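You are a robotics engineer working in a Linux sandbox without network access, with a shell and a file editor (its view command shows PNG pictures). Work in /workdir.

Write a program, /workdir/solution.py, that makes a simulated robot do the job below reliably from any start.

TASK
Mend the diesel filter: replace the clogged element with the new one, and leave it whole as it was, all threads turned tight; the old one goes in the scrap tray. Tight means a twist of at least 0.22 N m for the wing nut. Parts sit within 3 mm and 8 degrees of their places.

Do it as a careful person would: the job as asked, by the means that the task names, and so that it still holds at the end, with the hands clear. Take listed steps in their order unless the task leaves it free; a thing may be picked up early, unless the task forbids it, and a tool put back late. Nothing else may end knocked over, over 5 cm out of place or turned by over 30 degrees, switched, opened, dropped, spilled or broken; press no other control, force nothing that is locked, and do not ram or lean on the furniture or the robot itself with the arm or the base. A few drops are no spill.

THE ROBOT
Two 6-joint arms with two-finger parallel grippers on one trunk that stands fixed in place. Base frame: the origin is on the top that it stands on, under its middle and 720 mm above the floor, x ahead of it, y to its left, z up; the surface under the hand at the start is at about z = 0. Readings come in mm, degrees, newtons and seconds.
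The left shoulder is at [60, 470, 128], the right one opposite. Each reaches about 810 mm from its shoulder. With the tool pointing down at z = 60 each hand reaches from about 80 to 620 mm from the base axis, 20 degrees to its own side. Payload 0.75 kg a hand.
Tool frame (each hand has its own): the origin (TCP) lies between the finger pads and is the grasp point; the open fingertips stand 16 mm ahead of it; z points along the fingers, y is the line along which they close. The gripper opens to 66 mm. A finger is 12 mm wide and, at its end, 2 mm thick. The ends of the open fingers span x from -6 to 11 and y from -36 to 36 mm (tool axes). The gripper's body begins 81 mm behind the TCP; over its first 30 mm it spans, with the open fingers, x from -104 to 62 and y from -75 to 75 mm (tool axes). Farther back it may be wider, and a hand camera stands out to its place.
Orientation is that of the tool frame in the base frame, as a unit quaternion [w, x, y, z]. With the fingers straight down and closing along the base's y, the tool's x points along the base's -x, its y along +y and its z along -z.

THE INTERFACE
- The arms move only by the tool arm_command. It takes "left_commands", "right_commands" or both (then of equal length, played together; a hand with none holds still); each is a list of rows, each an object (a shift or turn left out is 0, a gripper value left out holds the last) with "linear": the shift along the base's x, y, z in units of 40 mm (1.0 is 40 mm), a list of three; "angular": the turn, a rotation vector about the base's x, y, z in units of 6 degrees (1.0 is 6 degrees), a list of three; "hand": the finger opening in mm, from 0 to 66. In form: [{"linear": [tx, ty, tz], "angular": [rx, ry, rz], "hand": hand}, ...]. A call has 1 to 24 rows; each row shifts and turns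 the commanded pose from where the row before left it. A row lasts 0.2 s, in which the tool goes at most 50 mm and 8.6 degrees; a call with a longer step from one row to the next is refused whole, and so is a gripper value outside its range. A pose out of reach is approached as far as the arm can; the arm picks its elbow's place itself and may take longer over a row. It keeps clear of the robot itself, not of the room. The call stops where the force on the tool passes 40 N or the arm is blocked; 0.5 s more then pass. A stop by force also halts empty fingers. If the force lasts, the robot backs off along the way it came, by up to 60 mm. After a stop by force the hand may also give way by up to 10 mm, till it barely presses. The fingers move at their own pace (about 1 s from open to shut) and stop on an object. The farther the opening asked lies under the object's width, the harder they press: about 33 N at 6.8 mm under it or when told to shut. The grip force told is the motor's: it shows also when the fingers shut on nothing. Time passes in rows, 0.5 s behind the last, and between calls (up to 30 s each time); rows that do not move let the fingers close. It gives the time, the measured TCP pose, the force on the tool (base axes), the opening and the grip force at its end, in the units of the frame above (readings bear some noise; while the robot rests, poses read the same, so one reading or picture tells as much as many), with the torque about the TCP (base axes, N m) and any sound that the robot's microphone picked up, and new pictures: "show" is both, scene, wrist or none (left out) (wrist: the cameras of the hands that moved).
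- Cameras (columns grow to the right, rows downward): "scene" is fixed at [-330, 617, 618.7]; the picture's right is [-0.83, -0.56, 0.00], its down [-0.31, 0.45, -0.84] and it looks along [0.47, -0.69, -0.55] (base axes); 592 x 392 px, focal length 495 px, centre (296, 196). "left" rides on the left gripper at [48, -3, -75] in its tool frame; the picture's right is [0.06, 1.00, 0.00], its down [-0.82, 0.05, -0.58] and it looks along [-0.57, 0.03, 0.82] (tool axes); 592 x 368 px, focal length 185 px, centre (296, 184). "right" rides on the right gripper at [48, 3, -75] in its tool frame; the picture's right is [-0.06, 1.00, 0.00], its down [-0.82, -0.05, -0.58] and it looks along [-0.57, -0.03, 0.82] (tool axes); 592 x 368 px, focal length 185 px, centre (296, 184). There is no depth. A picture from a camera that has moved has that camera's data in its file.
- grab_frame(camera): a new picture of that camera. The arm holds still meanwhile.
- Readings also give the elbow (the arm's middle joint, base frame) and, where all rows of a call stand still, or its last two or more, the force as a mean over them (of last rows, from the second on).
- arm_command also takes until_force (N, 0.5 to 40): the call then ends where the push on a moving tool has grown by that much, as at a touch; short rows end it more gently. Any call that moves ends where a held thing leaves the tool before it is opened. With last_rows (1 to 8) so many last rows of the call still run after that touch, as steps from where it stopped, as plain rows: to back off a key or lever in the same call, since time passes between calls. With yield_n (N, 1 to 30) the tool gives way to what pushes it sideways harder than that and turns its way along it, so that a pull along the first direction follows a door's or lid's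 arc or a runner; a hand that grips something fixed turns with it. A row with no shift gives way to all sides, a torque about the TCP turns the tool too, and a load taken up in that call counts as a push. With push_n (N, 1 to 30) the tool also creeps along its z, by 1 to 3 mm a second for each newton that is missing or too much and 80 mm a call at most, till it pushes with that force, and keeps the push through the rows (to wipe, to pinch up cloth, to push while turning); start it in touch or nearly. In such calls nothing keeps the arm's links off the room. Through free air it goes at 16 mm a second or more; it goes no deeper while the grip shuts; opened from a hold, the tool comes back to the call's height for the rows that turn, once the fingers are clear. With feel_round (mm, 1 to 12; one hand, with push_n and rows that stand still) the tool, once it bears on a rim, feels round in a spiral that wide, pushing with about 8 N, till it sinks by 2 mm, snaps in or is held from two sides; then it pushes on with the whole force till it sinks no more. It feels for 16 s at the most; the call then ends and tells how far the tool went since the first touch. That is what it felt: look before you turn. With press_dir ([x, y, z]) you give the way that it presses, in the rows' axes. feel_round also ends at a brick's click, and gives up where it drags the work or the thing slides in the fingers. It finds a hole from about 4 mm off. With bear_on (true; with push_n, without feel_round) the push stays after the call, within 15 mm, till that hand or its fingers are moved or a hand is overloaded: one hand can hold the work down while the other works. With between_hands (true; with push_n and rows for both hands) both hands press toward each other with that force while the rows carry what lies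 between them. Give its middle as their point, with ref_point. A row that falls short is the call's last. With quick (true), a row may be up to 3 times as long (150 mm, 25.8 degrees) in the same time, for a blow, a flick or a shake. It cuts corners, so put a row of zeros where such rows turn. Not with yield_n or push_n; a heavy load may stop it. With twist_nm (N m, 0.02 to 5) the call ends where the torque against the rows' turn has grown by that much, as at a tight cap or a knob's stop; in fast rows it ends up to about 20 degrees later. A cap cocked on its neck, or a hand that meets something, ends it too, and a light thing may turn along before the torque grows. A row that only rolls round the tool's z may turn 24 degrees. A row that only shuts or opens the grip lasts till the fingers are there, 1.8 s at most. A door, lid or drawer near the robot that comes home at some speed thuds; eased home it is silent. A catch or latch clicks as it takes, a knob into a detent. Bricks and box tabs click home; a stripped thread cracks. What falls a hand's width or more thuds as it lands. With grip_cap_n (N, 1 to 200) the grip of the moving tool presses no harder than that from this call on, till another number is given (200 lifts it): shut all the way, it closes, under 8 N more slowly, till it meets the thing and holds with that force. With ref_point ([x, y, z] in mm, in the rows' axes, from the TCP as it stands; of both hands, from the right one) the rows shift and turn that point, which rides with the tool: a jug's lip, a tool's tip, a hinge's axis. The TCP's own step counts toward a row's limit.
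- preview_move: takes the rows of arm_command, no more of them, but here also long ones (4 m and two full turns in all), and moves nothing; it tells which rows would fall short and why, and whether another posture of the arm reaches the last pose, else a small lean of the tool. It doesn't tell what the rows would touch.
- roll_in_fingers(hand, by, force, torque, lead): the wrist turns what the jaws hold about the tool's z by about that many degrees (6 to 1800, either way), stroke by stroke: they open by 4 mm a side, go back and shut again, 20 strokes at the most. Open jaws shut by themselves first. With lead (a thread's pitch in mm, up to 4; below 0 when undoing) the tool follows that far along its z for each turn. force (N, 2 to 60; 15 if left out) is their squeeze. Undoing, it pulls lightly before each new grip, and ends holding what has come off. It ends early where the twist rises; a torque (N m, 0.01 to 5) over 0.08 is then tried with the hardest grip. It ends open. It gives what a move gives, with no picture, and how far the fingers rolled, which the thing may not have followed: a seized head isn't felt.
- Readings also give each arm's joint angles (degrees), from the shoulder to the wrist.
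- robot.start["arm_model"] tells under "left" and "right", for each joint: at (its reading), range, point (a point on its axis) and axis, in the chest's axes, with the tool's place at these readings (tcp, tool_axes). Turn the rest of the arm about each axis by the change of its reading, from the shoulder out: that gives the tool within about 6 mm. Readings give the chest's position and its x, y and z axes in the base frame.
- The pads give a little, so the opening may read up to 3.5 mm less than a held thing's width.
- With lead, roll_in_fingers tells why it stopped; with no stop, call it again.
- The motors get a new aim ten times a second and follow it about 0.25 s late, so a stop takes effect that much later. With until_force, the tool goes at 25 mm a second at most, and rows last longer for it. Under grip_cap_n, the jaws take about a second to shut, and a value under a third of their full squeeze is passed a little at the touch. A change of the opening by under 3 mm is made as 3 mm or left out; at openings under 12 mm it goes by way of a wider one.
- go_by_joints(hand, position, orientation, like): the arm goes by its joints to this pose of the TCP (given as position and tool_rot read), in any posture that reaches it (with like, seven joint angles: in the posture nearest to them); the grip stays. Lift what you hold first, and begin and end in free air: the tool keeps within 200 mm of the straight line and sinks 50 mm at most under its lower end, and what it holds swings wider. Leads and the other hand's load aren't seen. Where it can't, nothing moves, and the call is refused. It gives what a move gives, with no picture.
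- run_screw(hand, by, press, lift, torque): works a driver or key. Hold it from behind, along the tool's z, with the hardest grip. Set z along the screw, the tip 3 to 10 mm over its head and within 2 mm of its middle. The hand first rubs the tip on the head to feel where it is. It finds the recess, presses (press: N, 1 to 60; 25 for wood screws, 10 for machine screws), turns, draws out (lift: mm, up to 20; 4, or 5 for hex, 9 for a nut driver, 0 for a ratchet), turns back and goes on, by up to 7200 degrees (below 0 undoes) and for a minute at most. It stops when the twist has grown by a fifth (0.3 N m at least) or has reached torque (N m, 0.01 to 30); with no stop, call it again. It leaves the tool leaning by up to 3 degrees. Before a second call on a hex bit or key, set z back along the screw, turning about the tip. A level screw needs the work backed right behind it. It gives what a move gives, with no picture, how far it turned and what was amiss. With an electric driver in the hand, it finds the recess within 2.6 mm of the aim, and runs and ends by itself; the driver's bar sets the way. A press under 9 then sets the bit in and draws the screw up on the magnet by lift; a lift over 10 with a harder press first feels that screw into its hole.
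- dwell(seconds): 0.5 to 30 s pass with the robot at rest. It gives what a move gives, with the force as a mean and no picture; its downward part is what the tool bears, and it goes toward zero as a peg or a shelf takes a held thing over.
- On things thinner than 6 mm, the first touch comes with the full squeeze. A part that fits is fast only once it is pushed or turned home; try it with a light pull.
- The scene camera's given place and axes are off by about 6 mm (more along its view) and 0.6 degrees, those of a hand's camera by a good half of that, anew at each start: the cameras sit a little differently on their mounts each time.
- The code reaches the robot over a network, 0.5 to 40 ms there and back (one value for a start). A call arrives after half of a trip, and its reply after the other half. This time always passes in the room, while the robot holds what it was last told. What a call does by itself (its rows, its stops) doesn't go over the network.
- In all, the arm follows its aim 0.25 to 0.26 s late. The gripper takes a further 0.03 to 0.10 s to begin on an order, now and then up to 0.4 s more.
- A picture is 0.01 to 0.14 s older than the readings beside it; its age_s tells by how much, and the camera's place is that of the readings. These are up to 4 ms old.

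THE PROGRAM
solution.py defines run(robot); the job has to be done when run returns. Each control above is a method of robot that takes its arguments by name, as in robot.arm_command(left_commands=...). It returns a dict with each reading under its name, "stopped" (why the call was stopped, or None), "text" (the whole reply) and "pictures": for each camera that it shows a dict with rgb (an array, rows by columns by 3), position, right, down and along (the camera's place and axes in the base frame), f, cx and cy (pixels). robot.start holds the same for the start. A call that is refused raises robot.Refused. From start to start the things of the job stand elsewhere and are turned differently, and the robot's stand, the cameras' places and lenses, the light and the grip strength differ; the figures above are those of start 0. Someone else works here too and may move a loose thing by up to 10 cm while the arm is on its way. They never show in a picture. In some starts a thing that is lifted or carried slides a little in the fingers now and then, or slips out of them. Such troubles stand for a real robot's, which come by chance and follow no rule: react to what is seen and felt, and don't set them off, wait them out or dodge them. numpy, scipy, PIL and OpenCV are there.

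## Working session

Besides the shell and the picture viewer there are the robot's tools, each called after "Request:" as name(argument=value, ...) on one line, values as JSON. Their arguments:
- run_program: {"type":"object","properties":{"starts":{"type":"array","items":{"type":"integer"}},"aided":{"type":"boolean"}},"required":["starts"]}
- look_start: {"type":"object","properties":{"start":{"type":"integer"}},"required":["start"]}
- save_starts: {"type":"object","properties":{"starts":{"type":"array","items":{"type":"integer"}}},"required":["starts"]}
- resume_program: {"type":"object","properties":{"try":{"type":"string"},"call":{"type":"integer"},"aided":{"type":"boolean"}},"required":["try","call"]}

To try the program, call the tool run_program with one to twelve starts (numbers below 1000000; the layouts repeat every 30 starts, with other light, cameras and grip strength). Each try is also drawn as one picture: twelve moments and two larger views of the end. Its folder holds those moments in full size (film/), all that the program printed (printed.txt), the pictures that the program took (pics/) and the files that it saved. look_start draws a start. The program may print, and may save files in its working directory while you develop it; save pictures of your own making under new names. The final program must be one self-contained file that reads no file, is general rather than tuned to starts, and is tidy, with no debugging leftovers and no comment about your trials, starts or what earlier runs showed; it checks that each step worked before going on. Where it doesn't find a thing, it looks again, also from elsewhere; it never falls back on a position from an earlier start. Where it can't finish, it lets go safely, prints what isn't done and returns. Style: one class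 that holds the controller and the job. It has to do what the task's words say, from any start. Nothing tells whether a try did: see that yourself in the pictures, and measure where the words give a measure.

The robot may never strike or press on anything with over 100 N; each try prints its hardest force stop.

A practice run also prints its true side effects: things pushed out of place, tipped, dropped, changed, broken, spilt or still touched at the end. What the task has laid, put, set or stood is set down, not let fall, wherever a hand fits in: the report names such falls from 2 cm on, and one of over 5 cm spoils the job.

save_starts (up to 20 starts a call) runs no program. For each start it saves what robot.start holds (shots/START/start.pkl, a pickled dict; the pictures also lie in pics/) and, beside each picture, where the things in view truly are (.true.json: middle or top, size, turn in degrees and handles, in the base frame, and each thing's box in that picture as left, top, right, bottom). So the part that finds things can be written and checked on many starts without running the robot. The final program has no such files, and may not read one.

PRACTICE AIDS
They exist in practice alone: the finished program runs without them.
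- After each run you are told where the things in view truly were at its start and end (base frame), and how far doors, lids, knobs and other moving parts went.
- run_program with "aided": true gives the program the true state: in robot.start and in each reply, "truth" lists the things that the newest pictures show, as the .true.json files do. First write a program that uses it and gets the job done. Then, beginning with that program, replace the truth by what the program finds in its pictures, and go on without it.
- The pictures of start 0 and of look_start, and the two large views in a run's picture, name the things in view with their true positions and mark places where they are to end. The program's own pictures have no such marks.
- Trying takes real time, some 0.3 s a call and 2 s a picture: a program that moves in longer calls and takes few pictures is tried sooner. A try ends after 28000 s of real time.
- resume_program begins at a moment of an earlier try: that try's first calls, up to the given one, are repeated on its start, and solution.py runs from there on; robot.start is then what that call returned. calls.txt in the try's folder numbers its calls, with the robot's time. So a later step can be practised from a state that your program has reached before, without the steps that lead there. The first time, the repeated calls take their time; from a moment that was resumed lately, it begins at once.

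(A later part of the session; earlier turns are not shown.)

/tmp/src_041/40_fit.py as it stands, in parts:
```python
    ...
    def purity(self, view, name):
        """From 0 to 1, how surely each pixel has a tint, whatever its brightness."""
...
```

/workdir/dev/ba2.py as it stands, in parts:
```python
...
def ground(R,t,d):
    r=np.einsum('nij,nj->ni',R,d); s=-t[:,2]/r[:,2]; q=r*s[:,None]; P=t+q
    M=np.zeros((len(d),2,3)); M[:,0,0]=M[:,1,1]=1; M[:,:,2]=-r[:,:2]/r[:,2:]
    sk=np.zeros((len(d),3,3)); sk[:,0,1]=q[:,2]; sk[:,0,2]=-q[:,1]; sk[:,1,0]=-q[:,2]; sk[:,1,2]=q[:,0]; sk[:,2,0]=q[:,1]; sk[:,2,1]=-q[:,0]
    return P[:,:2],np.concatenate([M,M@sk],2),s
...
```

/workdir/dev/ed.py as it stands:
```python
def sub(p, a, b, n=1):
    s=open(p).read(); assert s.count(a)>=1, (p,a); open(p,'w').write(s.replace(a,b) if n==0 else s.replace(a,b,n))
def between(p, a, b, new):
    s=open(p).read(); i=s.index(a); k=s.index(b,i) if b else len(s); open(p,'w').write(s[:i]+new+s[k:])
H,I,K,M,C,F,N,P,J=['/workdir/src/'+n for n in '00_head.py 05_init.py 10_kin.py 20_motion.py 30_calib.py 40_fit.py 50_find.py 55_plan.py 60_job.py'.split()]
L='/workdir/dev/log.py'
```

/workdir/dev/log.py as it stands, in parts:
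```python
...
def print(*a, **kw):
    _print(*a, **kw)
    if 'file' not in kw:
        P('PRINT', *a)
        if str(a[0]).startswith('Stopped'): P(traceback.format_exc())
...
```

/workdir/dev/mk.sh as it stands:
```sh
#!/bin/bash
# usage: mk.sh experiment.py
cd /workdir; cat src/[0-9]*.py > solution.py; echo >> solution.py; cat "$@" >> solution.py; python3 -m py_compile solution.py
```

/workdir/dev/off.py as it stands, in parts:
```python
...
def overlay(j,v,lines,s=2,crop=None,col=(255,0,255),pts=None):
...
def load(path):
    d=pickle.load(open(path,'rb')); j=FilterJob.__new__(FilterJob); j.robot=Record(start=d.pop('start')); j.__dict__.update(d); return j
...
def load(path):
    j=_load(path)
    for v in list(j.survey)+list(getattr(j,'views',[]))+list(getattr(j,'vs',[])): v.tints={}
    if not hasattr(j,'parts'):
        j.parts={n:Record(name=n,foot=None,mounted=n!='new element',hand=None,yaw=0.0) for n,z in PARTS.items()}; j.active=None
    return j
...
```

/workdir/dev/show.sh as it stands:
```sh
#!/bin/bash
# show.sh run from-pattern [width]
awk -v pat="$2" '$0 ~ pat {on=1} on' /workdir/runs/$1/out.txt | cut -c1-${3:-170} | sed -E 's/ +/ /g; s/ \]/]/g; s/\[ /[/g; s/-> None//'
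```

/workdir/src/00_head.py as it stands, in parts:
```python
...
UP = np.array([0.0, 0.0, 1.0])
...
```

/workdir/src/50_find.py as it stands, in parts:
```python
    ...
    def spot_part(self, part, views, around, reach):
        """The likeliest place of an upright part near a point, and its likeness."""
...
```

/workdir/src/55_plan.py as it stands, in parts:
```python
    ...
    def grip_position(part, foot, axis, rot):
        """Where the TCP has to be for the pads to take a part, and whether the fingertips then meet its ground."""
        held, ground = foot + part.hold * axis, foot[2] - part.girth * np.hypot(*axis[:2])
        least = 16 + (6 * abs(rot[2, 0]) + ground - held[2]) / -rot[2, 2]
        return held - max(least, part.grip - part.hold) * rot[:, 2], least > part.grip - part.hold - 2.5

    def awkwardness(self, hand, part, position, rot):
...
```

```bash
cd /workdir; tail -22 runs/042_start25/out.txt | cut -c1-200 | sed -E 's/ +/ /g'; ls runs/042_start25; cat runs/042_start25/printed.txt | tail; tail -3 runs/042_start25/calls.txt | cut -c1-200; echo; dev/show.sh 042_start72 'washer has left' 230 | grep -v "^ *pose 0" | head -50
```

```text
 > grasp (right, washer, R) [call 581, 706 s]
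 poise (right, [ -28.63 -239.55 25. ], R) -> None | n10 at [ -29.26 -239.92 24.46] F [-0.2, 1.1, 2.4] w 39.9 g 0 miss [-0.64 -0.37 -0.54]
 sink (right, 21.00) -> False | n1 at [ -28.81 -240.59 21.04] F [-1.8, 0.8, 2.6] w 39.9 g 0
 sink (right, 10.00) -> True | n7 at [ -28.62 -240.24 15.75] F [0.5, -3.3, 13.7] w 39.9 g 0
 shut_on (right, washer) -> None | n1 at [ -28.79 -239.99 16.23] F [-0.5, -0.2, 0.1] w 21.1 g 33
 > find_tip (right, R) [call 602, 730 s]
 !! call 604 ['heard: thud']
PRINT Trying again: the washer has left the fingers.
> recover (washer) [call 605, 736 s]
 > inspect (right, washer) [call 606, 737 s]
 view 64 call 611 tcp [164.65 -56.19 189.38] | head [167, -55, 72] y95 t0; new [167, -54, 70] y57 t0; cover [166, -55, 87] y95 t0; washer [40, -199, 2] y113 t180; nut [20, -152, 11] y-128 t0; clo [
 fit_stud ([164.57 -56.32]) -> ([164.55 -58.28], 0.85) 
 > look_round (right, [164.55 -58.28]) [call 611, 740 s]
 view 65 call 616 tcp [170.48 -63.01 190.26] | head [167, -55, 72] y95 t0; new [167, -54, 70] y57 t0; cover [166, -55, 87] y95 t0; washer [40, -199, 2] y113 t180; nut [20, -152, 11] y-128 t0
 view 66 call 621 tcp [165.88 -49.9 189.45] | head [167, -55, 72] y95 t0; new [167, -54, 70] y57 t0; cover [166, -55, 87] y95 t0; washer [40, -199, 2] y113 t180; nut [20, -152, 11] y-128 t0; clo
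 view 67 call 626 tcp [157.48 -59.2 188.92] | head [167, -55, 72] y95 t0; new [167, -54, 70] y57 t0; cover [166, -55, 87] y95 t0; washer [40, -199, 2] y113 t180; nut [20, -152, 11] y-128 t0; clo
 inspect -> False 
 > search (washer) [call 626, 760 s]
 > look_round (right, [163.26 -57.38]) [call 626, 760 s]
 view 68 call 633 tcp [169.47 -61.99 189.5 ] | head [167, -55, 72] y95 t0; new [167, -54, 70] y57 t0; cover [166, -55, 87] y95 t0; washer [40, -199, 2] y113 t180; nut [20, -152, 11] y-128 t0
 view 69 call 638 tcp [165.05 -48.47 190.71] | head [167, -55, 72] y95 t0; new [167, -54, 70] y57 t0; cover [166, -55, 87] y95 t0; washer [40, -199, 2] y113 t180; nut [20, -152, 11] y-128 t0; clo
 view 70 call 643 tcp [155.47 -57.19 190.75] | head [167, -55, 72] y95 t0; new [167, -54, 70] y57 t0; cover [166, -55, 87] y95 t0; washer [40, -199, 2] y113 t180; nut [20, -152, 11] y-128 t0; clo
calls.txt
film
film.png
out.txt
pics
printed.txt
solution.py
Trying again: the washer has left the fingers.
641 784.5 s arm_command
642 785.2 s arm_command
643 785.2 s grab_frame

PRINT Trying again: the washer has left the fingers.
> recover (washer) [call 575, 710 s]
 > inspect (right, washer) [call 576, 711 s]
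 view 61 call 580 tcp [151.29 -28.43 189.95] | head [153, -34, 72] y112 t0; new [153, -34, 70] y-48 t0; cover [153, -34, 87] y112 t0; nut [57, -148, 11] y-105 t0; clo [193, 179, 34] y140 t0
 fit_stud ([150.81 -28.31]) -> ([151.01 -29.14], 0.85) 
 > look_round (right, [151.01 -29.14]) [call 580, 713 s]
 view 62 call 585 tcp [157.91 -33.4 189.89] | head [153, -34, 72] y112 t0; new [153, -34, 70] y-48 t0; cover [153, -34, 87] y112 t0; washer [203, -173, 8] y179 t34; nut [57, -148, 11] y-105 t0; clo [193, 179, 34] y140 t0
 view 63 call 590 tcp [152.99 -20.75 190.42] | head [153, -34, 72] y112 t0; new [153, -34, 70] y-48 t0; cover [153, -34, 87] y112 t0; nut [57, -148, 11] y-105 t0; clo [193, 179, 34] y140 t0
 view 64 call 595 tcp [151.26 -59.28 189.93] | head [153, -34, 72] y112 t0; new [153, -34, 70] y-48 t0; cover [153, -34, 87] y112 t0; washer [203, -173, 8] y179 t34; nut [57, -148, 11] y-105 t0; clo [193, 179, 34] y140 t0
 inspect -> False 
 > search (washer) [call 595, 733 s]
 > look_round (right, [149.87 -28.66]) [call 595, 733 s]
 view 65 call 601 tcp [157.3 -32.64 189.53] | head [153, -34, 72] y112 t0; new [153, -34, 70] y-48 t0; cover [153, -34, 87] y112 t0; washer [203, -173, 8] y179 t34; nut [57, -148, 11] y-105 t0; clo [193, 179, 34] y140 t0
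 view 66 call 606 tcp [151.46 -21.55 189.05] | head [153, -34, 72] y112 t0; new [153, -34, 70] y-48 t0; cover [153, -34, 87] y112 t0; nut [57, -148, 11] y-105 t0; clo [193, 179, 34] y140 t0
 view 67 call 611 tcp [149.8 -58.39 189.44] | head [153, -34, 72] y112 t0; new [153, -34, 70] y-48 t0; cover [153, -34, 87] y112 t0; washer [203, -173, 8] y179 t34; nut [57, -148, 11] y-105 t0; clo [193, 179, 34] y140 t0
 guesses 1.57 [203. -171.] L0 up; 0.81 [187. -135.] L0 lies; 0.80 [158. 100.] L0 lies; 0.73 [222. -165.] L0 lies; 0.62 [160. 88.] L0 lies
 > look_round (right, [203.47 -170.56], 48) [call 611, 758 s]
 view 68 call 617 tcp [208.83 -175.42 58.89] | head [153, -34, 72] y112 t0; new [153, -34, 70] y-48 t0; cover [153, -34, 87] y112 t0; washer [203, -173, 8] y179 t34; nut [57, -148, 11] y-105 t0
 view 69 call 623 tcp [207.42 -163.51 58.13] | head [153, -34, 72] y112 t0; new [153, -34, 70] y-48 t0; cover [153, -34, 87] y112 t0; washer [203, -173, 8] y179 t34; nut [57, -148, 11] y-105 t0; clo [193, 179, 34] y140 t0
 view 70 call 629 tcp [195.8 -169.55 58.82] | head [153, -34, 72] y112 t0; new [153, -34, 70] y-48 t0; cover [153, -34, 87] y112 t0; washer [203, -173, 8] y179 t34; nut [57, -148, 11] y-105 t0
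 pose 1.25 [202.8 -169.2] L0 axis [0. 0. 1.]
 fit_part (washer, [202.77 -169.16 0.]) -> [202.73 -169.26 0.] 
 plan_grip (right, washer) -> (R, 111.13) | n0 at [195.8 -169.55 58.82] F [0.6, 1.0, 2.6] w 66.1 g 0
 handy (washer) -> True 
> mount (washer) [call 629, 823 s]
 > fetch (right, washer) [call 629, 823 s]
 plan_grip (right, washer) -> (R, 111.13) | n0 at [195.8 -169.55 58.82] F [0.6, 1.0, 2.6] w 66.1 g 0
 view 71 call 634 tcp [202.89 -169.75 189.66] | head [153, -34, 72] y112 t0; new [153, -34, 70] y-48 t0; cover [153, -34, 87] y112 t0; washer [203, -173, 8] y179 t34; nut [57, -148, 11] y-105 t0
 view 72 call 637 tcp [203.54 -169.2 57.74] | head [153, -34, 72] y112 t0; new [153, -34, 70] y-48 t0; cover [153, -34, 87] y112 t0; washer [203, -173, 8] y179 t34; nut [57, -148, 11] y-105 t0
 pose 1.28 [200.3 -168.1] L0 axis [0.1 0.99 0.]
PRINT Trying again: the washer does not stand where it should.
> recover (washer) [call 637, 836 s]
 > search (washer) [call 638, 836 s]
 > look_round (right, [202.73 -169.26]) [call 638, 836 s]
 view 73 call 644 tcp [208.44 -175.57 190.04] | head [153, -34, 72] y112 t0; new [153, -34, 70] y-48 t0; cover [153, -34, 87] y112 t0; washer [203, -173, 8] y179 t34; nut [57, -148, 11] y-105 t0
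 view 74 call 649 tcp [206.6 -162.1 189.63] | head [153, -34, 72] y112 t0; new [153, -34, 70] y-48 t0; cover [153, -34, 87] y112 t0; washer [203, -173, 8] y179 t34; nut [57, -148, 11] y-105 t0; clo [193, 179, 34] y140 t0
 view 75 call 654 tcp [194.6 -169.02 189.56] | head [153, -34, 72] y112 t0; new [153, -34, 70] y-48 t0; cover [153, -34, 87] y112 t0; washer [203, -173, 8] y179 t34; nut [57, -148, 11] y-105 t0; clo [193, 179, 34] y140 t0
 guesses 1.20 [202. -170.] L0 up; 0.87 [192. -119.] L0 lies; 0.86 [178. -177.] L0 lies; 0.80 [120. -182.] L0 lies; 0.77 [259. -308.] L0 lies
 > look_round (right, [202.03 -169.96], 48) [call 654, 858 s]
 view 76 call 660 tcp [207.02 -175.36 57.89] | head [153, -34, 72] y112 t0; new [153, -34, 70] y-48 t0; cover [153, -34, 87] y112 t0; washer [203, -173, 8] y179 t34; nut [57, -148, 11] y-105 t0
 view 77 call 666 tcp [205.08 -162.49 57.5] | head [153, -34, 72] y112 t0; new [153, -34, 70] y-48 t0; cover [153, -34, 87] y112 t0; washer [203, -173, 8] y179 t34; nut [57, -148, 11] y-105 t0; clo [193, 179, 34] y140 t0
 view 78 call 672 tcp [194.06 -168.87 57.57] | head [153, -34, 72] y112 t0; new [153, -34, 70] y-48 t0; cover [153, -34, 87] y112 t0; washer [203, -173, 8] y179 t34; nut [57, -148, 11] y-105 t0
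 pose 1.22 [202.7 -169.3] L0 axis [0. 0. 1.]
 fit_part (washer, [202.73 -169.26 0.]) -> [202.07 -169.17 -0.] 
 plan_grip (right, washer) -> (R, 110.12) | n0 at [194.06 -168.87 57.57] F [1.3, 0.7, 2.7] w 66.1 g 0
 handy (washer) -> True 
> mount (washer) [call 672, 897 s]
 > fetch (right, washer) [call 672, 897 s]
 plan_grip (right, washer) -> (R, 110.12) | n0 at [194.06 -168.87 57.57] F [1.3, 0.7, 2.7] w 66.1 g 0
 view 79 call 677 tcp [203.63 -169.87 189.47] | head [153, -34, 72] y112 t0; new [153, -34, 70] y-48 t0; cover [153, -34, 87] y112 t0; washer [203, -173, 8] y179 t34; nut [57, -148, 11] y-105 t0
```

```bash
cd /workdir; dev/show.sh 042_start46 'mount \\(cover' 210 | grep -v "^ *pose 0.[0-5]" | head -90
```

```text
> mount (cover) [call 541, 686 s]
 > fetch (right, cover) [call 541, 686 s]
 plan_grip (right, cover) -> (R, 0.00) | n0 at [123.9 17.99 189.25] F [-0.6, -6.7, -1.7] w 34.6 g 0
 view 62 call 545 tcp [198.79 -168.68 188.3] | head [129, 16, 72] y-101 t0; new [129, 16, 70] y-118 t0; spring [127, 15, 110] y-98 t0; cover [202, -172, 47] y-122 t0; washer [213, 254, 2] y-108 t0; nut [2
 view 63 call 548 tcp [199.12 -168.33 147.72] | head [129, 16, 72] y-101 t0; new [129, 16, 70] y-118 t0; spring [127, 15, 110] y-98 t0; cover [202, -172, 47] y-122 t0; washer [213, 254, 2] y-108 t0; nut [2
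 pose 1.05 [199.3 -168.3] L0 axis [0. 0. 1.]
 fit_part (cover, [199.29 -168.31 -0.]) -> [199.28 -168.3 -0.] 
 > grasp (right, cover, R) [call 548, 692 s]
 poise (right, [199.04 -168.81 116.], R)  | n8 at [199.06 -168.25 115.51] F [-0.7, -0.1, 2.3] w 66.0 g 0 miss [0.02 0.56 -0.49]
 sink (right, 69.98) -> False | n4 at [198.65 -168.86 69.71] F [-0.3, 0.3, 2.6] w 66.0 g 0
 shut_on (right, cover)  | n1 at [198.97 -168.87 69.4] F [1.8, 0.1, 9.6] w 56.7 g 33
 > find_tip (right, R) [call 562, 713 s]
 HELD cover thought 165.8 true 167.0 tilt 0
 view 64 call 567 tcp [121.75 18.93 235.21] | head [129, 16, 72] y-101 t0; new [129, 16, 70] y-118 t0; spring [127, 15, 110] y-98 t0; cover [128, 17, 214] y-105 t0; washer [213, 254, 2] y-108 t0; nut [201, 
 spot_slide (view, cover) -> (0, [-0.8 0. 1.]) 
 fit_held (view, cover) -> ([3.62 0.14 69.97], [-0.07 0. -1.], 0.85) 
 fit_stud ([123.57 18.69]) -> ([123.91 18.76], 0.82) 
 poise (right, [123.87 17.31 217.05], R)  | n4 at [125.01 16.83 217.91] F [0.6, 9.8, 2.3] w 56.7 g 33 miss [1.14 -0.48 0.86]
 sink (right, 146.05, 20) -> False | n4 at [126.06 16.14 145.71] F [0.2, 1.3, 0.8] w 56.7 g 33
 poise (right, [123.87 17.31 137.05], R)  | n2 at [123.81 17.17 134.74] F [0.4, 2.3, 0.1] w 56.7 g 33 miss [-0.06 -0.14 -2.31]
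 sink (right, 126.05, 1.00) -> False | n9 at [123.28 17.13 125.55] F [0.7, 0.5, 0.4] w 56.7 g 33
 > slide_home (right, R) [call 586, 736 s]
 sink (right, 120.05, 12) -> False | n3 at [123.1 17.47 120.07] F [-0.2, 0.3, 0.9] w 56.7 g 32
 sink (right, 102.05, 1.00) -> True | n13 at [123.59 17.32 108.54] F [-0.1, -0.4, 7.9] w 56.7 g 33
 let_go (right)  | n2 at [123.4 16.22 107.3] F [1.8, 8.9, 0.4] w 66.0 g 0
 > inspect (right, cover) [call 604, 750 s]
 view 65 call 609 tcp [123.8 17.77 189.32] | head [129, 16, 72] y-101 t0; new [129, 16, 70] y-118 t0; spring [127, 15, 110] y-98 t0; cover [129, 16, 87] y-105 t0; washer [213, 254, 2] y-108 t0; nut [201, 1
 fit_stud ([123.91 18.76]) -> ([123.34 17.68], 0.82) 
 > look_round (right, [123.34 17.68]) [call 609, 755 s]
 view 66 call 614 tcp [131.67 13.33 188.95] | head [129, 16, 72] y-101 t0; new [129, 16, 70] y-118 t0; spring [127, 15, 110] y-98 t0; cover [129, 16, 87] y-105 t0; washer [213, 254, 2] y-108 t0; nut [201,
 view 67 call 620 tcp [124.93 25.03 189.63] | head [129, 16, 72] y-101 t0; new [129, 16, 70] y-118 t0; spring [127, 15, 110] y-98 t0; cover [129, 16, 87] y-105 t0; washer [213, 254, 2] y-108 t0; nut [201,
 view 68 call 626 tcp [138.16 -55.51 189.52] | head [129, 16, 72] y-101 t0; new [129, 16, 70] y-118 t0; spring [127, 15, 110] y-98 t0; cover [129, 16, 87] y-105 t0; washer [213, 254, 2] y-108 t0; nut [201,
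 inspect -> False 
PRINT Trying again: the cover is not on its seat.
> recover (cover) [call 626, 777 s]
 > inspect (right, cover) [call 627, 805 s]
 view 69 call 633 tcp [122.03 18.53 191.56] | head [129, 16, 72] y-101 t0; new [129, 16, 70] y-118 t0; spring [127, 15, 110] y-98 t0; cover [129, 16, 87] y-105 t0; washer [213, 254, 2] y-108 t0; nut [201, 1
 fit_stud ([123.34 17.68]) -> ([123.43 17.68], 0.85) 
 > look_round (right, [123.43 17.68]) [call 633, 813 s]
 view 70 call 638 tcp [131.27 14.01 188.8] | head [129, 16, 72] y-101 t0; new [129, 16, 70] y-118 t0; spring [127, 15, 110] y-98 t0; cover [129, 16, 87] y-105 t0; washer [213, 254, 2] y-108 t0; nut [201,
 view 71 call 644 tcp [123.62 24.73 190.87] | head [129, 16, 72] y-101 t0; new [129, 16, 70] y-118 t0; spring [127, 15, 110] y-98 t0; cover [129, 16, 87] y-105 t0; washer [213, 254, 2] y-108 t0; nut [201,
 view 72 call 650 tcp [138.86 -56.62 190.08] | head [129, 16, 72] y-101 t0; new [129, 16, 70] y-118 t0; spring [127, 15, 110] y-98 t0; cover [129, 16, 87] y-105 t0; washer [213, 254, 2] y-108 t0; nut [201,
 inspect -> False 
 > search (cover) [call 650, 835 s]
 > look_round (left, [123.46 18.69]) [call 650, 835 s]
 view 73 call 659 tcp [126.28 48.61 189.91] | head [129, 16, 72] y-101 t0; new [129, 16, 70] y-118 t0; cover [129, 16, 87] y-105 t0; washer [213, 254, 2] y-108 t0; nut [201, 157, 11] y146 t0; clo [45, -19
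 view 74 call 664 tcp [124.16 11.16 189.79] | head [129, 16, 72] y-101 t0; new [129, 16, 70] y-118 t0; cover [129, 16, 87] y-105 t0; washer [213, 254, 2] y-108 t0; nut [201, 157, 11] y146 t0; clo [45, -19
 view 75 call 669 tcp [130.69 22.07 188.51] | head [129, 16, 72] y-101 t0; new [129, 16, 70] y-118 t0; cover [129, 16, 87] y-105 t0; washer [213, 254, 2] y-108 t0; nut [201, 157, 11] y146 t0; clo [45, -19
 guesses 
 > look_round (left, [190 0]) [call 669, 869 s]
 view 76 call 676 tcp [185.24 43.98 188.8] | head [129, 16, 72] y-101 t0; new [129, 16, 70] y-118 t0; cover [129, 16, 87] y-105 t0; washer [213, 254, 2] y-108 t0; nut [201, 157, 11] y146 t0; clo [45, -19
 view 77 call 682 tcp [191.84 -7.47 189.71] | head [129, 16, 72] y-101 t0; new [129, 16, 70] y-118 t0; cover [129, 16, 87] y-105 t0; washer [213, 254, 2] y-108 t0; nut [201, 157, 11] y146 t0; clo [45, -19
 view 78 call 687 tcp [196.35 4.86 190.33] | head [129, 16, 72] y-101 t0; new [129, 16, 70] y-118 t0; cover [129, 16, 87] y-105 t0; washer [213, 254, 2] y-108 t0; nut [201, 157, 11] y146 t0; clo [45, -19
 guesses 0.95 [62. 32.] L0 lies; 0.91 [69. 5.] L0 lies; 0.76 [76. -25.] L0 lies
 > look_round (left, [61.6 32.4], 139) [call 687, 906 s]
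 view 79 call 693 tcp [79.2 72.42 142.18] | head [129, 16, 72] y-101 t0; new [129, 16, 70] y-118 t0; cover [129, 16, 87] y-105 t0; washer [213, 254, 2] y-108 t0; nut [201, 157, 11] y146 t0; clo [45, -19
 view 80 call 699 tcp [85.83 63.34 165.78] | head [129, 16, 72] y-101 t0; new [129, 16, 70] y-118 t0; cover [129, 16, 87] y-105 t0; washer [213, 254, 2] y-108 t0; nut [201, 157, 11] y146 t0; clo [45, -19
 view 81 call 705 tcp [92.87 74.47 165.55] | head [129, 16, 72] y-101 t0; new [129, 16, 70] y-118 t0; cover [129, 16, 87] y-105 t0; washer [213, 254, 2] y-108 t0; nut [201, 157, 11] y146 t0; clo [45, -19
 > look_round (left, [69.4 5.2], 139) [call 705, 950 s]
 view 82 call 712 tcp [91.24 59.69 165.69] | head [129, 16, 72] y-101 t0; new [129, 16, 70] y-118 t0; cover [129, 16, 87] y-105 t0; washer [213, 254, 2] y-108 t0; nut [201, 157, 11] y146 t0; clo [45, -19
 view 83 call 718 tcp [95.56 51.63 164.69] | head [129, 16, 72] y-101 t0; new [129, 16, 70] y-118 t0; cover [129, 16, 87] y-105 t0; washer [213, 254, 2] y-108 t0; nut [201, 157, 11] y146 t0; clo [45, -19
 view 84 call 724 tcp [97.05 48.32 165.73] | head [129, 16, 72] y-101 t0; new [129, 16, 70] y-118 t0; cover [129, 16, 87] y-105 t0; washer [213, 254, 2] y-108 t0; nut [201, 157, 11] y146 t0; clo [45, -19
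 > look_round (right, [75.8 -24.6], 139) [call 724, 983 s]
 view 85 call 731 tcp [96.79 -53.56 154.11] | head [129, 16, 72] y-101 t0; new [129, 16, 70] y-118 t0; cover [129, 16, 87] y-105 t0; washer [213, 254, 2] y-108 t0; nut [201, 157, 11] y146 t0; clo [45, -19
 view 86 call 737 tcp [98.58 -56.35 142.57] | head [129, 16, 72] y-101 t0; new [129, 16, 70] y-118 t0; cover [129, 16, 87] y-105 t0; washer [213, 254, 2] y-108 t0; nut [201, 157, 11] y146 t0
 view 87 call 743 tcp [83.75 -52.66 142.08] | head [129, 16, 72] y-101 t0; new [129, 16, 70] y-118 t0; cover [129, 16, 87] y-105 t0; washer [213, 254, 2] y-108 t0; nut [201, 157, 11] y146 t0; clo [45, -19
 > look_round (left, [40 0]) [call 743, 1016 s]
 view 88 call 752 tcp [82.88 77.2 189.62] | head [129, 16, 72] y-101 t0; new [129, 16, 70] y-118 t0; cover [129, 16, 87] y-105 t0; washer [213, 254, 2] y-108 t0; nut [201, 157, 11] y146 t0; clo [45, -19
 view 89 call 757 tcp [78.65 56.55 189.4] | head [129, 16, 72] y-101 t0; new [129, 16, 70] y-118 t0; cover [129, 16, 87] y-105 t0; washer [213, 254, 2] y-108 t0; nut [201, 157, 11] y146 t0; clo [45, -19
 view 90 call 762 tcp [95.11 78.63 189.83] | head [129, 16, 72] y-101 t0; new [129, 16, 70] y-118 t0; cover [129, 16, 87] y-105 t0; washer [213, 254, 2] y-108 t0; nut [201, 157, 11] y146 t0; clo [45, -19
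 guesses 0.95 [136. -25.] L0 lies; 0.84 [161. -10.] L0 lies; 0.76 [161. -25.] L0 lies; 0.70 [109. -25.] L0 lies
 > look_round (right, [136. -24.6], 139) [call 762, 1053 s]
 view 91 call 769 tcp [142.49 -28.34 164.97] | head [129, 16, 72] y-101 t0; new [129, 16, 70] y-118 t0; cover [129, 16, 87] y-105 t0; washer [213, 254, 2] y-108 t0; nut [201, 157, 11] y146 t0; clo [45, -19
 view 92 call 775 tcp [136.51 -16.49 165.51] | head [129, 16, 72] y-101 t0; new [129, 16, 70] y-118 t0; cover [129, 16, 87] y-105 t0; washer [213, 254, 2] y-108 t0; nut [201, 157, 11] y146 t0
 view 93 call 781 tcp [137.85 -52.86 165.13] | head [129, 16, 72] y-101 t0; new [129, 16, 70] y-118 t0; cover [129, 16, 87] y-105 t0; washer [213, 254, 2] y-108 t0; nut [201, 157, 11] y146 t0; clo [45, -19
 > look_round (right, [160.6 -10.4], 139) [call 781, 1092 s]
 view 94 call 788 tcp [166.98 -14.85 140.94] | head [129, 16, 72] y-101 t0; new [129, 16, 70] y-118 t0; cover [129, 16, 87] y-105 t0; washer [213, 254, 2] y-108 t0; nut [201, 157, 11] y146 t0; clo [45, -19
 view 95 call 794 tcp [162.76 -3.01 164.59] | head [129, 16, 72] y-101 t0; new [129, 16, 70] y-118 t0; cover [129, 16, 87] y-105 t0; washer [213, 254, 2] y-108 t0; nut [201, 157, 11] y146 t0
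 view 96 call 800 tcp [162.12 -54.44 165.83] | head [129, 16, 72] y-101 t0; new [129, 16, 70] y-118 t0; cover [129, 16, 87] y-105 t0; washer [213, 254, 2] y-108 t0; nut [201, 157, 11] y146 t0; clo [45, -19
 > look_round (right, [160.6 -24.6], 139) [call 800, 1125 s]
 view 97 call 807 tcp [167.96 -27.86 142.04] | head [129, 16, 72] y-101 t0; new [129, 16, 70] y-118 t0; cover [129, 16, 87] y-105 t0; washer [213, 254, 2] y-108 t0; nut [201, 157, 11] y146 t0; clo [45, -19
 view 98 call 813 tcp [162.61 -16.46 164.53] | head [129, 16, 72] y-101 t0; new [129, 16, 70] y-118 t0; cover [129, 16, 87] y-105 t0; washer [213, 254, 2] y-108 t0; nut [201, 157, 11] y146 t0
 view 99 call 819 tcp [159.19 -54.1 165.32] | head [129, 16, 72] y-101 t0; new [129, 16, 70] y-118 t0; cover [129, 16, 87] y-105 t0; washer [213, 254, 2] y-108 t0; nut [201, 157, 11] y146 t0; clo [45, -19
 > look_round (right, [108.8 -24.6], 139) [call 819, 1157 s]
 view 100 call 826 tcp [116.65 -27.46 166.29] | head [129, 16, 72] y-101 t0; new [129, 16, 70] y-118 t0; cover [129, 16, 87] y-105 t0; washer [213, 254, 2] y-108 t0; nut [201, 157, 11] y146 t0; clo [45, -1
 view 101 call 832 tcp [109.53 -16.13 165.65] | head [129, 16, 72] y-101 t0; new [129, 16, 70] y-118 t0; cover [129, 16, 87] y-105 t0; washer [213, 254, 2] y-108 t0; nut [201, 157, 11] y146 t0
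 view 102 call 839 tcp [114.22 -54.14 165.87] | head [129, 16, 72] y-101 t0; new [129, 16, 70] y-118 t0; cover [129, 16, 87] y-105 t0; washer [213, 254, 2] y-108 t0; nut [201, 157, 11] y146 t0
 > look_round (left, [190 165]) [call 839, 1191 s]
 view 103 call 848 tcp [182.71 165. 188.99] | head [129, 16, 72] y-101 t0; new [129, 16, 70] y-118 t0; cover [129, 16, 87] y-105 t0; washer [213, 254, 2] y-108 t0; nut [201, 157, 11] y146 t0
 view 104 call 854 tcp [193.46 158.41 189.79] | head [129, 16, 72] y-101 t0; new [129, 16, 70] y-118 t0; cover [129, 16, 87] y-105 t0; washer [213, 254, 2] y-108 t0; nut [201, 157, 11] y146 t0; clo [45, -1
```

```bash
cd /workdir; dmesg 2>/dev/null | tail -3; free -m; cat /sys/fs/cgroup/memory.events 2>/dev/null; cat /sys/fs/cgroup/memory.max /sys/fs/cgroup/memory.peak 2>/dev/null; cat > /tmp/a.py <<'E'
exec(open('/workdir/dev/off.py').read())
j=load('/workdir/runs/042_start46/state.pkl'); j.tried=[]
part=j.parts['cover']; print(j.white)
ims=[]
for i in (63,65,66,73):
    v=j.views[i]; f=np.r_[123.4,17.7,40] if i>63 else np.r_[199.3,-168.3,0]
    print(i,v.hand,j.spot_part(part,[v],f,4))
    ims.append(overlay(j,v,[],2,(f+80*UP,85)))
pur=[np.uint8(np.dstack([255*j.purity(j.views[i],'green')]*3)) for i in (63,65)]
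row1=np.hstack(ims); del j
j=load('/workdir/runs/042_start72/state.pkl')
ims=[overlay(j,j.views[i],[],2,(np.r_[203,-170,5],85)) for i in (68,69,70,72)]
row2=np.hstack(ims); row3=np.hstack(pur); row3=np.pad(row3,((0,0),(0,row1.shape[1]-row3.shape[1]),(0,0)))
cv2.imwrite('/tmp/m.png',np.vstack([row1,row2,row3])[...,::-1])
E
python3 /tmp/a.py; grep -n "stand where" -B8 runs/042_start46/out.txt | head -12 | cut -c1-200
```

```text
               total        used        free      shared  buff/cache   available
Mem:            3987         349        3537          13         326        3637
Swap:              0           0           0
{'left': array([148.23, 137.17, 127.51]), 'right': array([219.96, 203.88, 183.7 ])}
63 right (array([ 199.3, -168.3,    0. ]), 0.6300127506256104)
65 right (array([123.4,  17.7,  40. ]), 0.4504861831665039)
66 right (array([123.4,  19.1,  40. ]), 0.5217336416244507)
73 left (array([126.2,  14.9,  40. ]), 0.6337645053863525)
165-    view 34 call 253 tcp [ 198.96 -166.08  236.6 ] | head [129, 16, 72] y-101 t0; new [92, 222, 39] y-74 t0; cover [202, -170, 212] y-122 t0; washer [213, 254, 2] y-108 t0; nut [201, 157, 11] y146
166-    spot_slide (view, cover) -> (0, [-0.8  0.   3. ]) 
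167-    fit_held (view, cover) -> ([ 2.42  0.44 70.96], [-0.03  0.   -1.  ], 0.85) 
168-    sink (right, 77.00) -> False | n3 at [ 200.41 -168.29   76.27] F [0.0, 0.8, 0.9] w 56.9 g 32
169-    sink (right, 57.00) -> True | n6 at [ 200.49 -167.99   71.37] F [-1.0, 1.4, 7.2] w 56.9 g 31
170-    let_go (right) -> None | n2 at [ 200.94 -168.18   72.04] F [-2.1, -4.6, -0.4] w 66.0 g 0
171-    view 35 call 269 tcp [ 197.78 -167.1   149.39] | head [129, 16, 72] y-101 t0; new [92, 222, 39] y-74 t0; cover [202, -172, 47] y-122 t0; washer [213, 254, 2] y-108 t0; nut [201, 157, 11] y146 
172-    pose 0.90 [ 199.6 -168.4] L0 axis [0. 0. 1.]
173:PRINT Trying again: the cover does not stand where it should.
```

View /tmp/m.png

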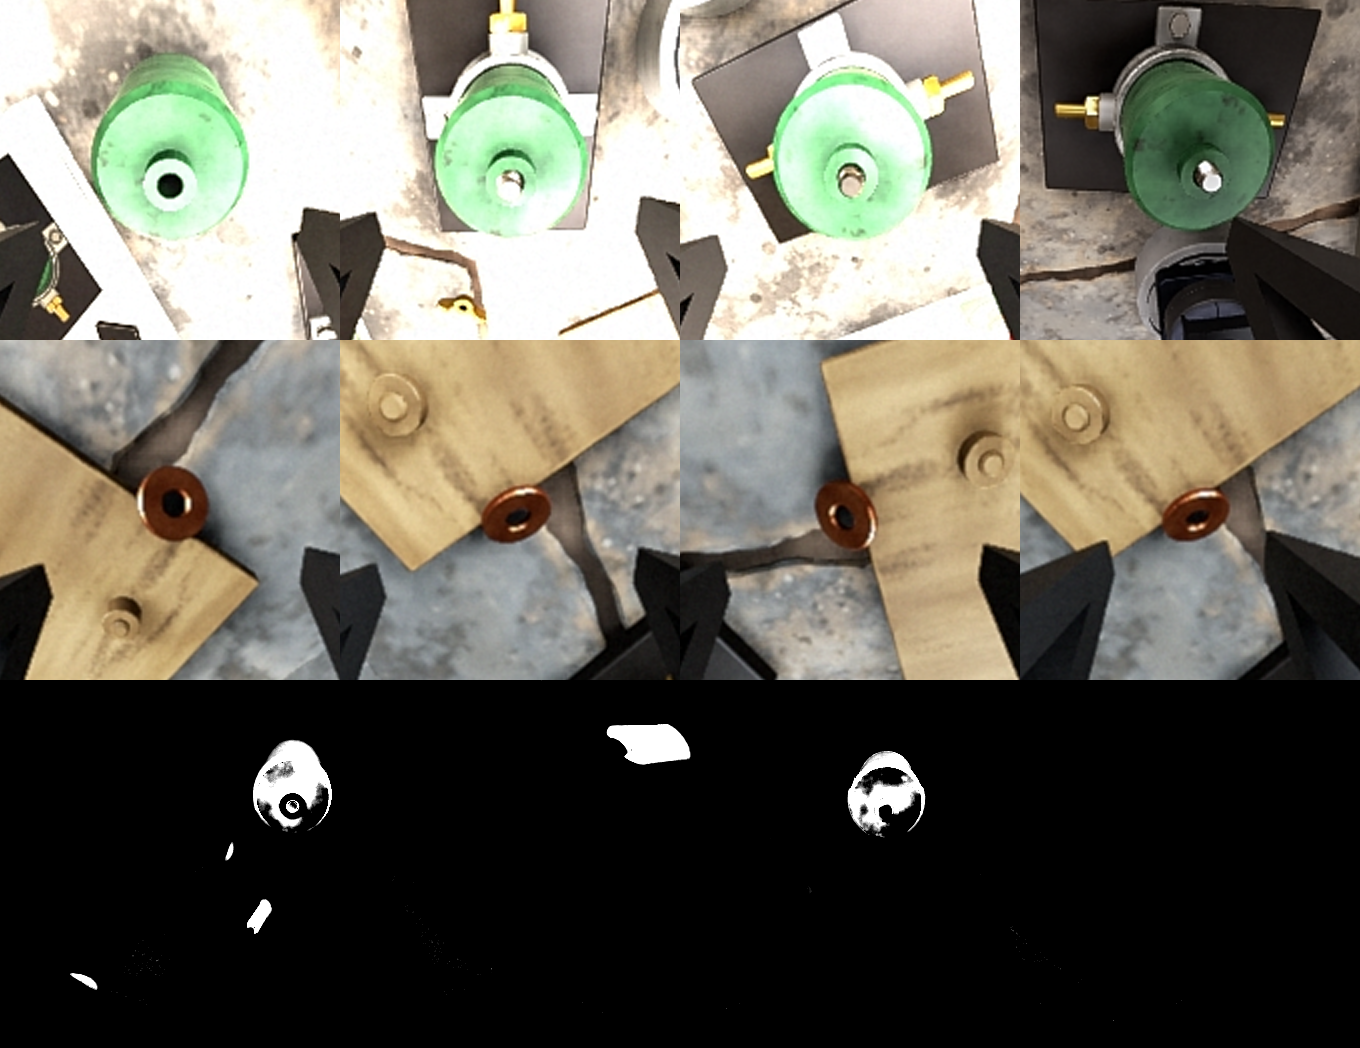

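```bash
cd /workdir; cat > /tmp/e.py <<'E'
exec(open('/workdir/dev/ed.py').read())
sub(P,"least > part.grip - part.hold - 2.5\n","least > part.grip - part.hold - 2.5 or part.height < 5\n")
sub(P,"and whether the fingertips then meet its ground.","and whether the fingertips should feel for its ground.")
E
python3 /tmp/e.py; dev/mk.sh dev/log.py; dev/show.sh 042_start29 'mount \\(spring' 200 | grep -v "^ *pose 0" | head -60
```

```text
> mount (spring) [call 437, 548 s]
 > fetch (right, spring) [call 437, 548 s]
 plan_grip (right, spring) -> (R, 138.40) | n0 at [128.84 31.34 189.41] F [-1.2, -8.4, -2.9] w 61.9 g 0
 view 48 call 441 tcp [212.75 -86.81 188.07] | head [135, 33, 72] y99 t0; new [135, 34, 70] y-150 t0; spring [216, -85, 10] y85 t0; cover [229, 180, 47] y0 t0; nut [39, 148, 11] y-68 t0; clo [137, 
 view 49 call 444 tcp [211.49 -87.21 74.01] | head [135, 33, 72] y99 t0; new [135, 34, 70] y-150 t0; spring [216, -85, 10] y85 t0; cover [229, 180, 47] y0 t0; nut [39, 148, 11] y-68 t0; clo [137, 
 pose 1.85 [211.2 -85.] L0 axis [0. 0. 1.]
 fit_part (spring, [211.21 -85.05 -0.]) -> [211.37 -86.26 -0.] 
 > grasp (right, spring, R) [call 444, 554 s]
 poise (right, [211.37 -86.26 41.], R)  | n6 at [211.24 -85.91 40.48] F [0.5, 0.3, 1.3] w 34.0 g 0 miss [-0.13 0.35 -0.52]
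 sink (right, 21.00) -> False | n2 at [210.8 -85.28 20.55] F [-0.4, 0.6, 2.1] w 34.0 g 0
 shut_on (right, spring)  | n1 at [210.85 -85.58 20.06] F [0.6, -0.8, 4.7] w 16.0 g 33
 > find_tip (right, R) [call 454, 570 s]
 HELD spring thought 171.6 true 171.0 tilt 0
 view 50 call 458 tcp [127.05 32.16 191.69] | head [135, 33, 72] y99 t0; new [135, 34, 70] y-150 t0; spring [131, 35, 181] y99 t0; cover [229, 180, 47] y0 t0; nut [39, 148, 11] y-68 t0; clo [137, 
 fit_held (view, spring) -> ([-0.09 -0.04 20.2], [0.01 0. -1.], 0.40) 
 fit_stud ([129.68 31.49]) -> ([129.54 31.73], 0.97) 
 poise (right, [129.6 32.17 168.06], R)  | n2 at [129.46 32.03 165.76] F [1.7, 10.5, 1.1] w 16.0 g 33 miss [-0.14 -0.14 -2.3]
 sink (right, 157.06, 1.00) -> False | n14 at [128.77 31.73 155.01] F [1.3, 8.4, 2.9] w 16.0 g 33
 > slide_home (right, R) [call 474, 586 s]
 sink (right, 130.06, 12) -> False | n2 at [129.2 31.74 130.45] F [0.7, 0.6, 1.7] w 16.0 g 33
 sink (right, 112.06, 1.00) -> True | n9 at [129.07 31.57 120.71] F [1.6, 3.1, 8.1] w 16.0 g 34
 let_go (right)  | n2 at [129.59 31.49 118.55] F [2.2, 10.0, 0.2] w 34.0 g 0
 > inspect (right, spring) [call 487, 597 s]
 view 51 call 492 tcp [130.43 31.14 188.09] | head [135, 33, 72] y99 t0; new [135, 34, 70] y-150 t0; spring [135, 34, 110] y99 t0; cover [229, 180, 47] y0 t0; nut [39, 148, 11] y-68 t0; clo [137, 
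 fit_stud ([129.54 31.73]) -> ([130.07 31.53], 0.90) 
 > look_round (right, [130.07 31.53]) [call 492, 602 s]
 view 52 call 498 tcp [137.47 26.99 193.46] | head [135, 33, 72] y99 t0; new [135, 34, 70] y-150 t0; spring [135, 34, 110] y99 t0; cover [229, 180, 47] y0 t0; nut [39, 148, 11] y-68 t0; clo [137
 view 53 call 503 tcp [134.39 25.11 188.86] | head [135, 33, 72] y99 t0; new [135, 34, 70] y-150 t0; spring [135, 34, 110] y99 t0; cover [229, 180, 47] y0 t0; nut [39, 148, 11] y-68 t0; clo [137
 view 54 call 509 tcp [143.67 -41.3 190.] | head [135, 33, 72] y99 t0; new [135, 34, 70] y-150 t0; spring [135, 34, 110] y99 t0; cover [229, 180, 47] y0 t0; washer [-33, 264, 2] y112 t0; nut [
 inspect -> False 
PRINT Trying again: the spring is not on its seat.
> recover (spring) [call 509, 623 s]
 > inspect (right, spring) [call 510, 624 s]
 view 55 call 514 tcp [130.68 30.53 189.45] | head [135, 33, 72] y99 t0; new [135, 34, 70] y-150 t0; spring [135, 34, 110] y99 t0; cover [229, 180, 47] y0 t0; nut [39, 148, 11] y-68 t0; clo [137, 
 fit_stud ([130.07 31.53]) -> ([129.74 31.44], 0.90) 
 > look_round (right, [129.74 31.44]) [call 514, 631 s]
 view 56 call 519 tcp [136.37 27.43 189.23] | head [135, 33, 72] y99 t0; new [135, 34, 70] y-150 t0; spring [135, 34, 110] y99 t0; cover [229, 180, 47] y0 t0; nut [39, 148, 11] y-68 t0; clo [137
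 view 57 call 524 tcp [134. 24.21 188.32] | head [135, 33, 72] y99 t0; new [135, 34, 70] y-150 t0; spring [135, 34, 110] y99 t0; cover [229, 180, 47] y0 t0; nut [39, 148, 11] y-68 t0; clo [137
 view 58 call 530 tcp [141.24 -41.6 191.54] | head [135, 33, 72] y99 t0; new [135, 34, 70] y-150 t0; spring [135, 34, 110] y99 t0; cover [229, 180, 47] y0 t0; washer [-33, 264, 2] y112 t0; nut [
 inspect -> True 
> mount (spring) [call 530, 652 s]
> mount (cover) [call 530, 652 s]
 > fetch (left, cover) [call 530, 652 s]
 plan_grip (left, cover) -> (R, 100.43) | n0 at [235.46 335.49 295.34] F [-0.3, 0.0, 0.8] w 62.2 g 0
 view 59 call 538 tcp [224.42 180.21 189.16] | head [135, 33, 72] y99 t0; new [135, 34, 70] y-150 t0; spring [135, 34, 110] y99 t0; cover [229, 180, 47] y0 t0; washer [-33, 264, 2] y112 t0; nut [39
 view 60 call 541 tcp [223.78 179.71 150.24] | head [135, 33, 72] y99 t0; new [135, 34, 70] y-150 t0; spring [135, 34, 110] y99 t0; cover [229, 180, 47] y0 t0; washer [-33, 264, 2] y112 t0; nut [39
 pose 1.36 [224.2 180.] L0 axis [0. 0. 1.]
 fit_part (cover, [224.21 180.05 -0.]) -> [224.32 180.07 -0.] 
 > grasp (left, cover, R) [call 541, 672 s]
 poise (left, [224.32 180.07 116.], R)  | n10 at [224.97 180.52 116.33] F [0.5, -0.3, 2.5] w 66.0 g 0 miss [0.65 0.45 0.33]
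 sink (left, 70.00) -> False | n4 at [224.89 179.56 69.94] F [1.4, -1.1, 2.6] w 66.0 g 0
 shut_on (left, cover)  | n1 at [224.9 179.49 69.64] F [-0.8, 0.4, 7.1] w 57.5 g 33
 > find_tip (left, R) [call 557, 695 s]
 HELD cover thought 165.2 true 164.0 tilt 0
 view 61 call 562 tcp [128.85 31.95 234.79] | head [135, 33, 72] y99 t0; new [135, 34, 70] y-150 t0; spring [135, 34, 110] y99 t0; cover [133, 32, 211] y101 t0; washer [-33, 264, 2] y112 t0; nut [
 spot_slide (view, cover) -> (0, [-0.8 0. 3.]) 
 fit_held (view, cover) -> ([-0.77 -0.45 70.9], [0. 0. -1.], 0.78) 
 fit_stud ([129.74 31.44]) -> ([130.34 31.79], 0.93) 
 poise (left, [130.69 32.41 217.91], R)  | n4 at [130.37 32.23 217.92] F [1.5, -8.9, 1.5] w 57.1 g 32 miss [-0.32 -0.18 0.01]
 sink (left, 146.91, 20) -> False | n4 at [129.83 33.29 146.64] F [0.3, 0.1, 1.4] w 57.1 g 32
```

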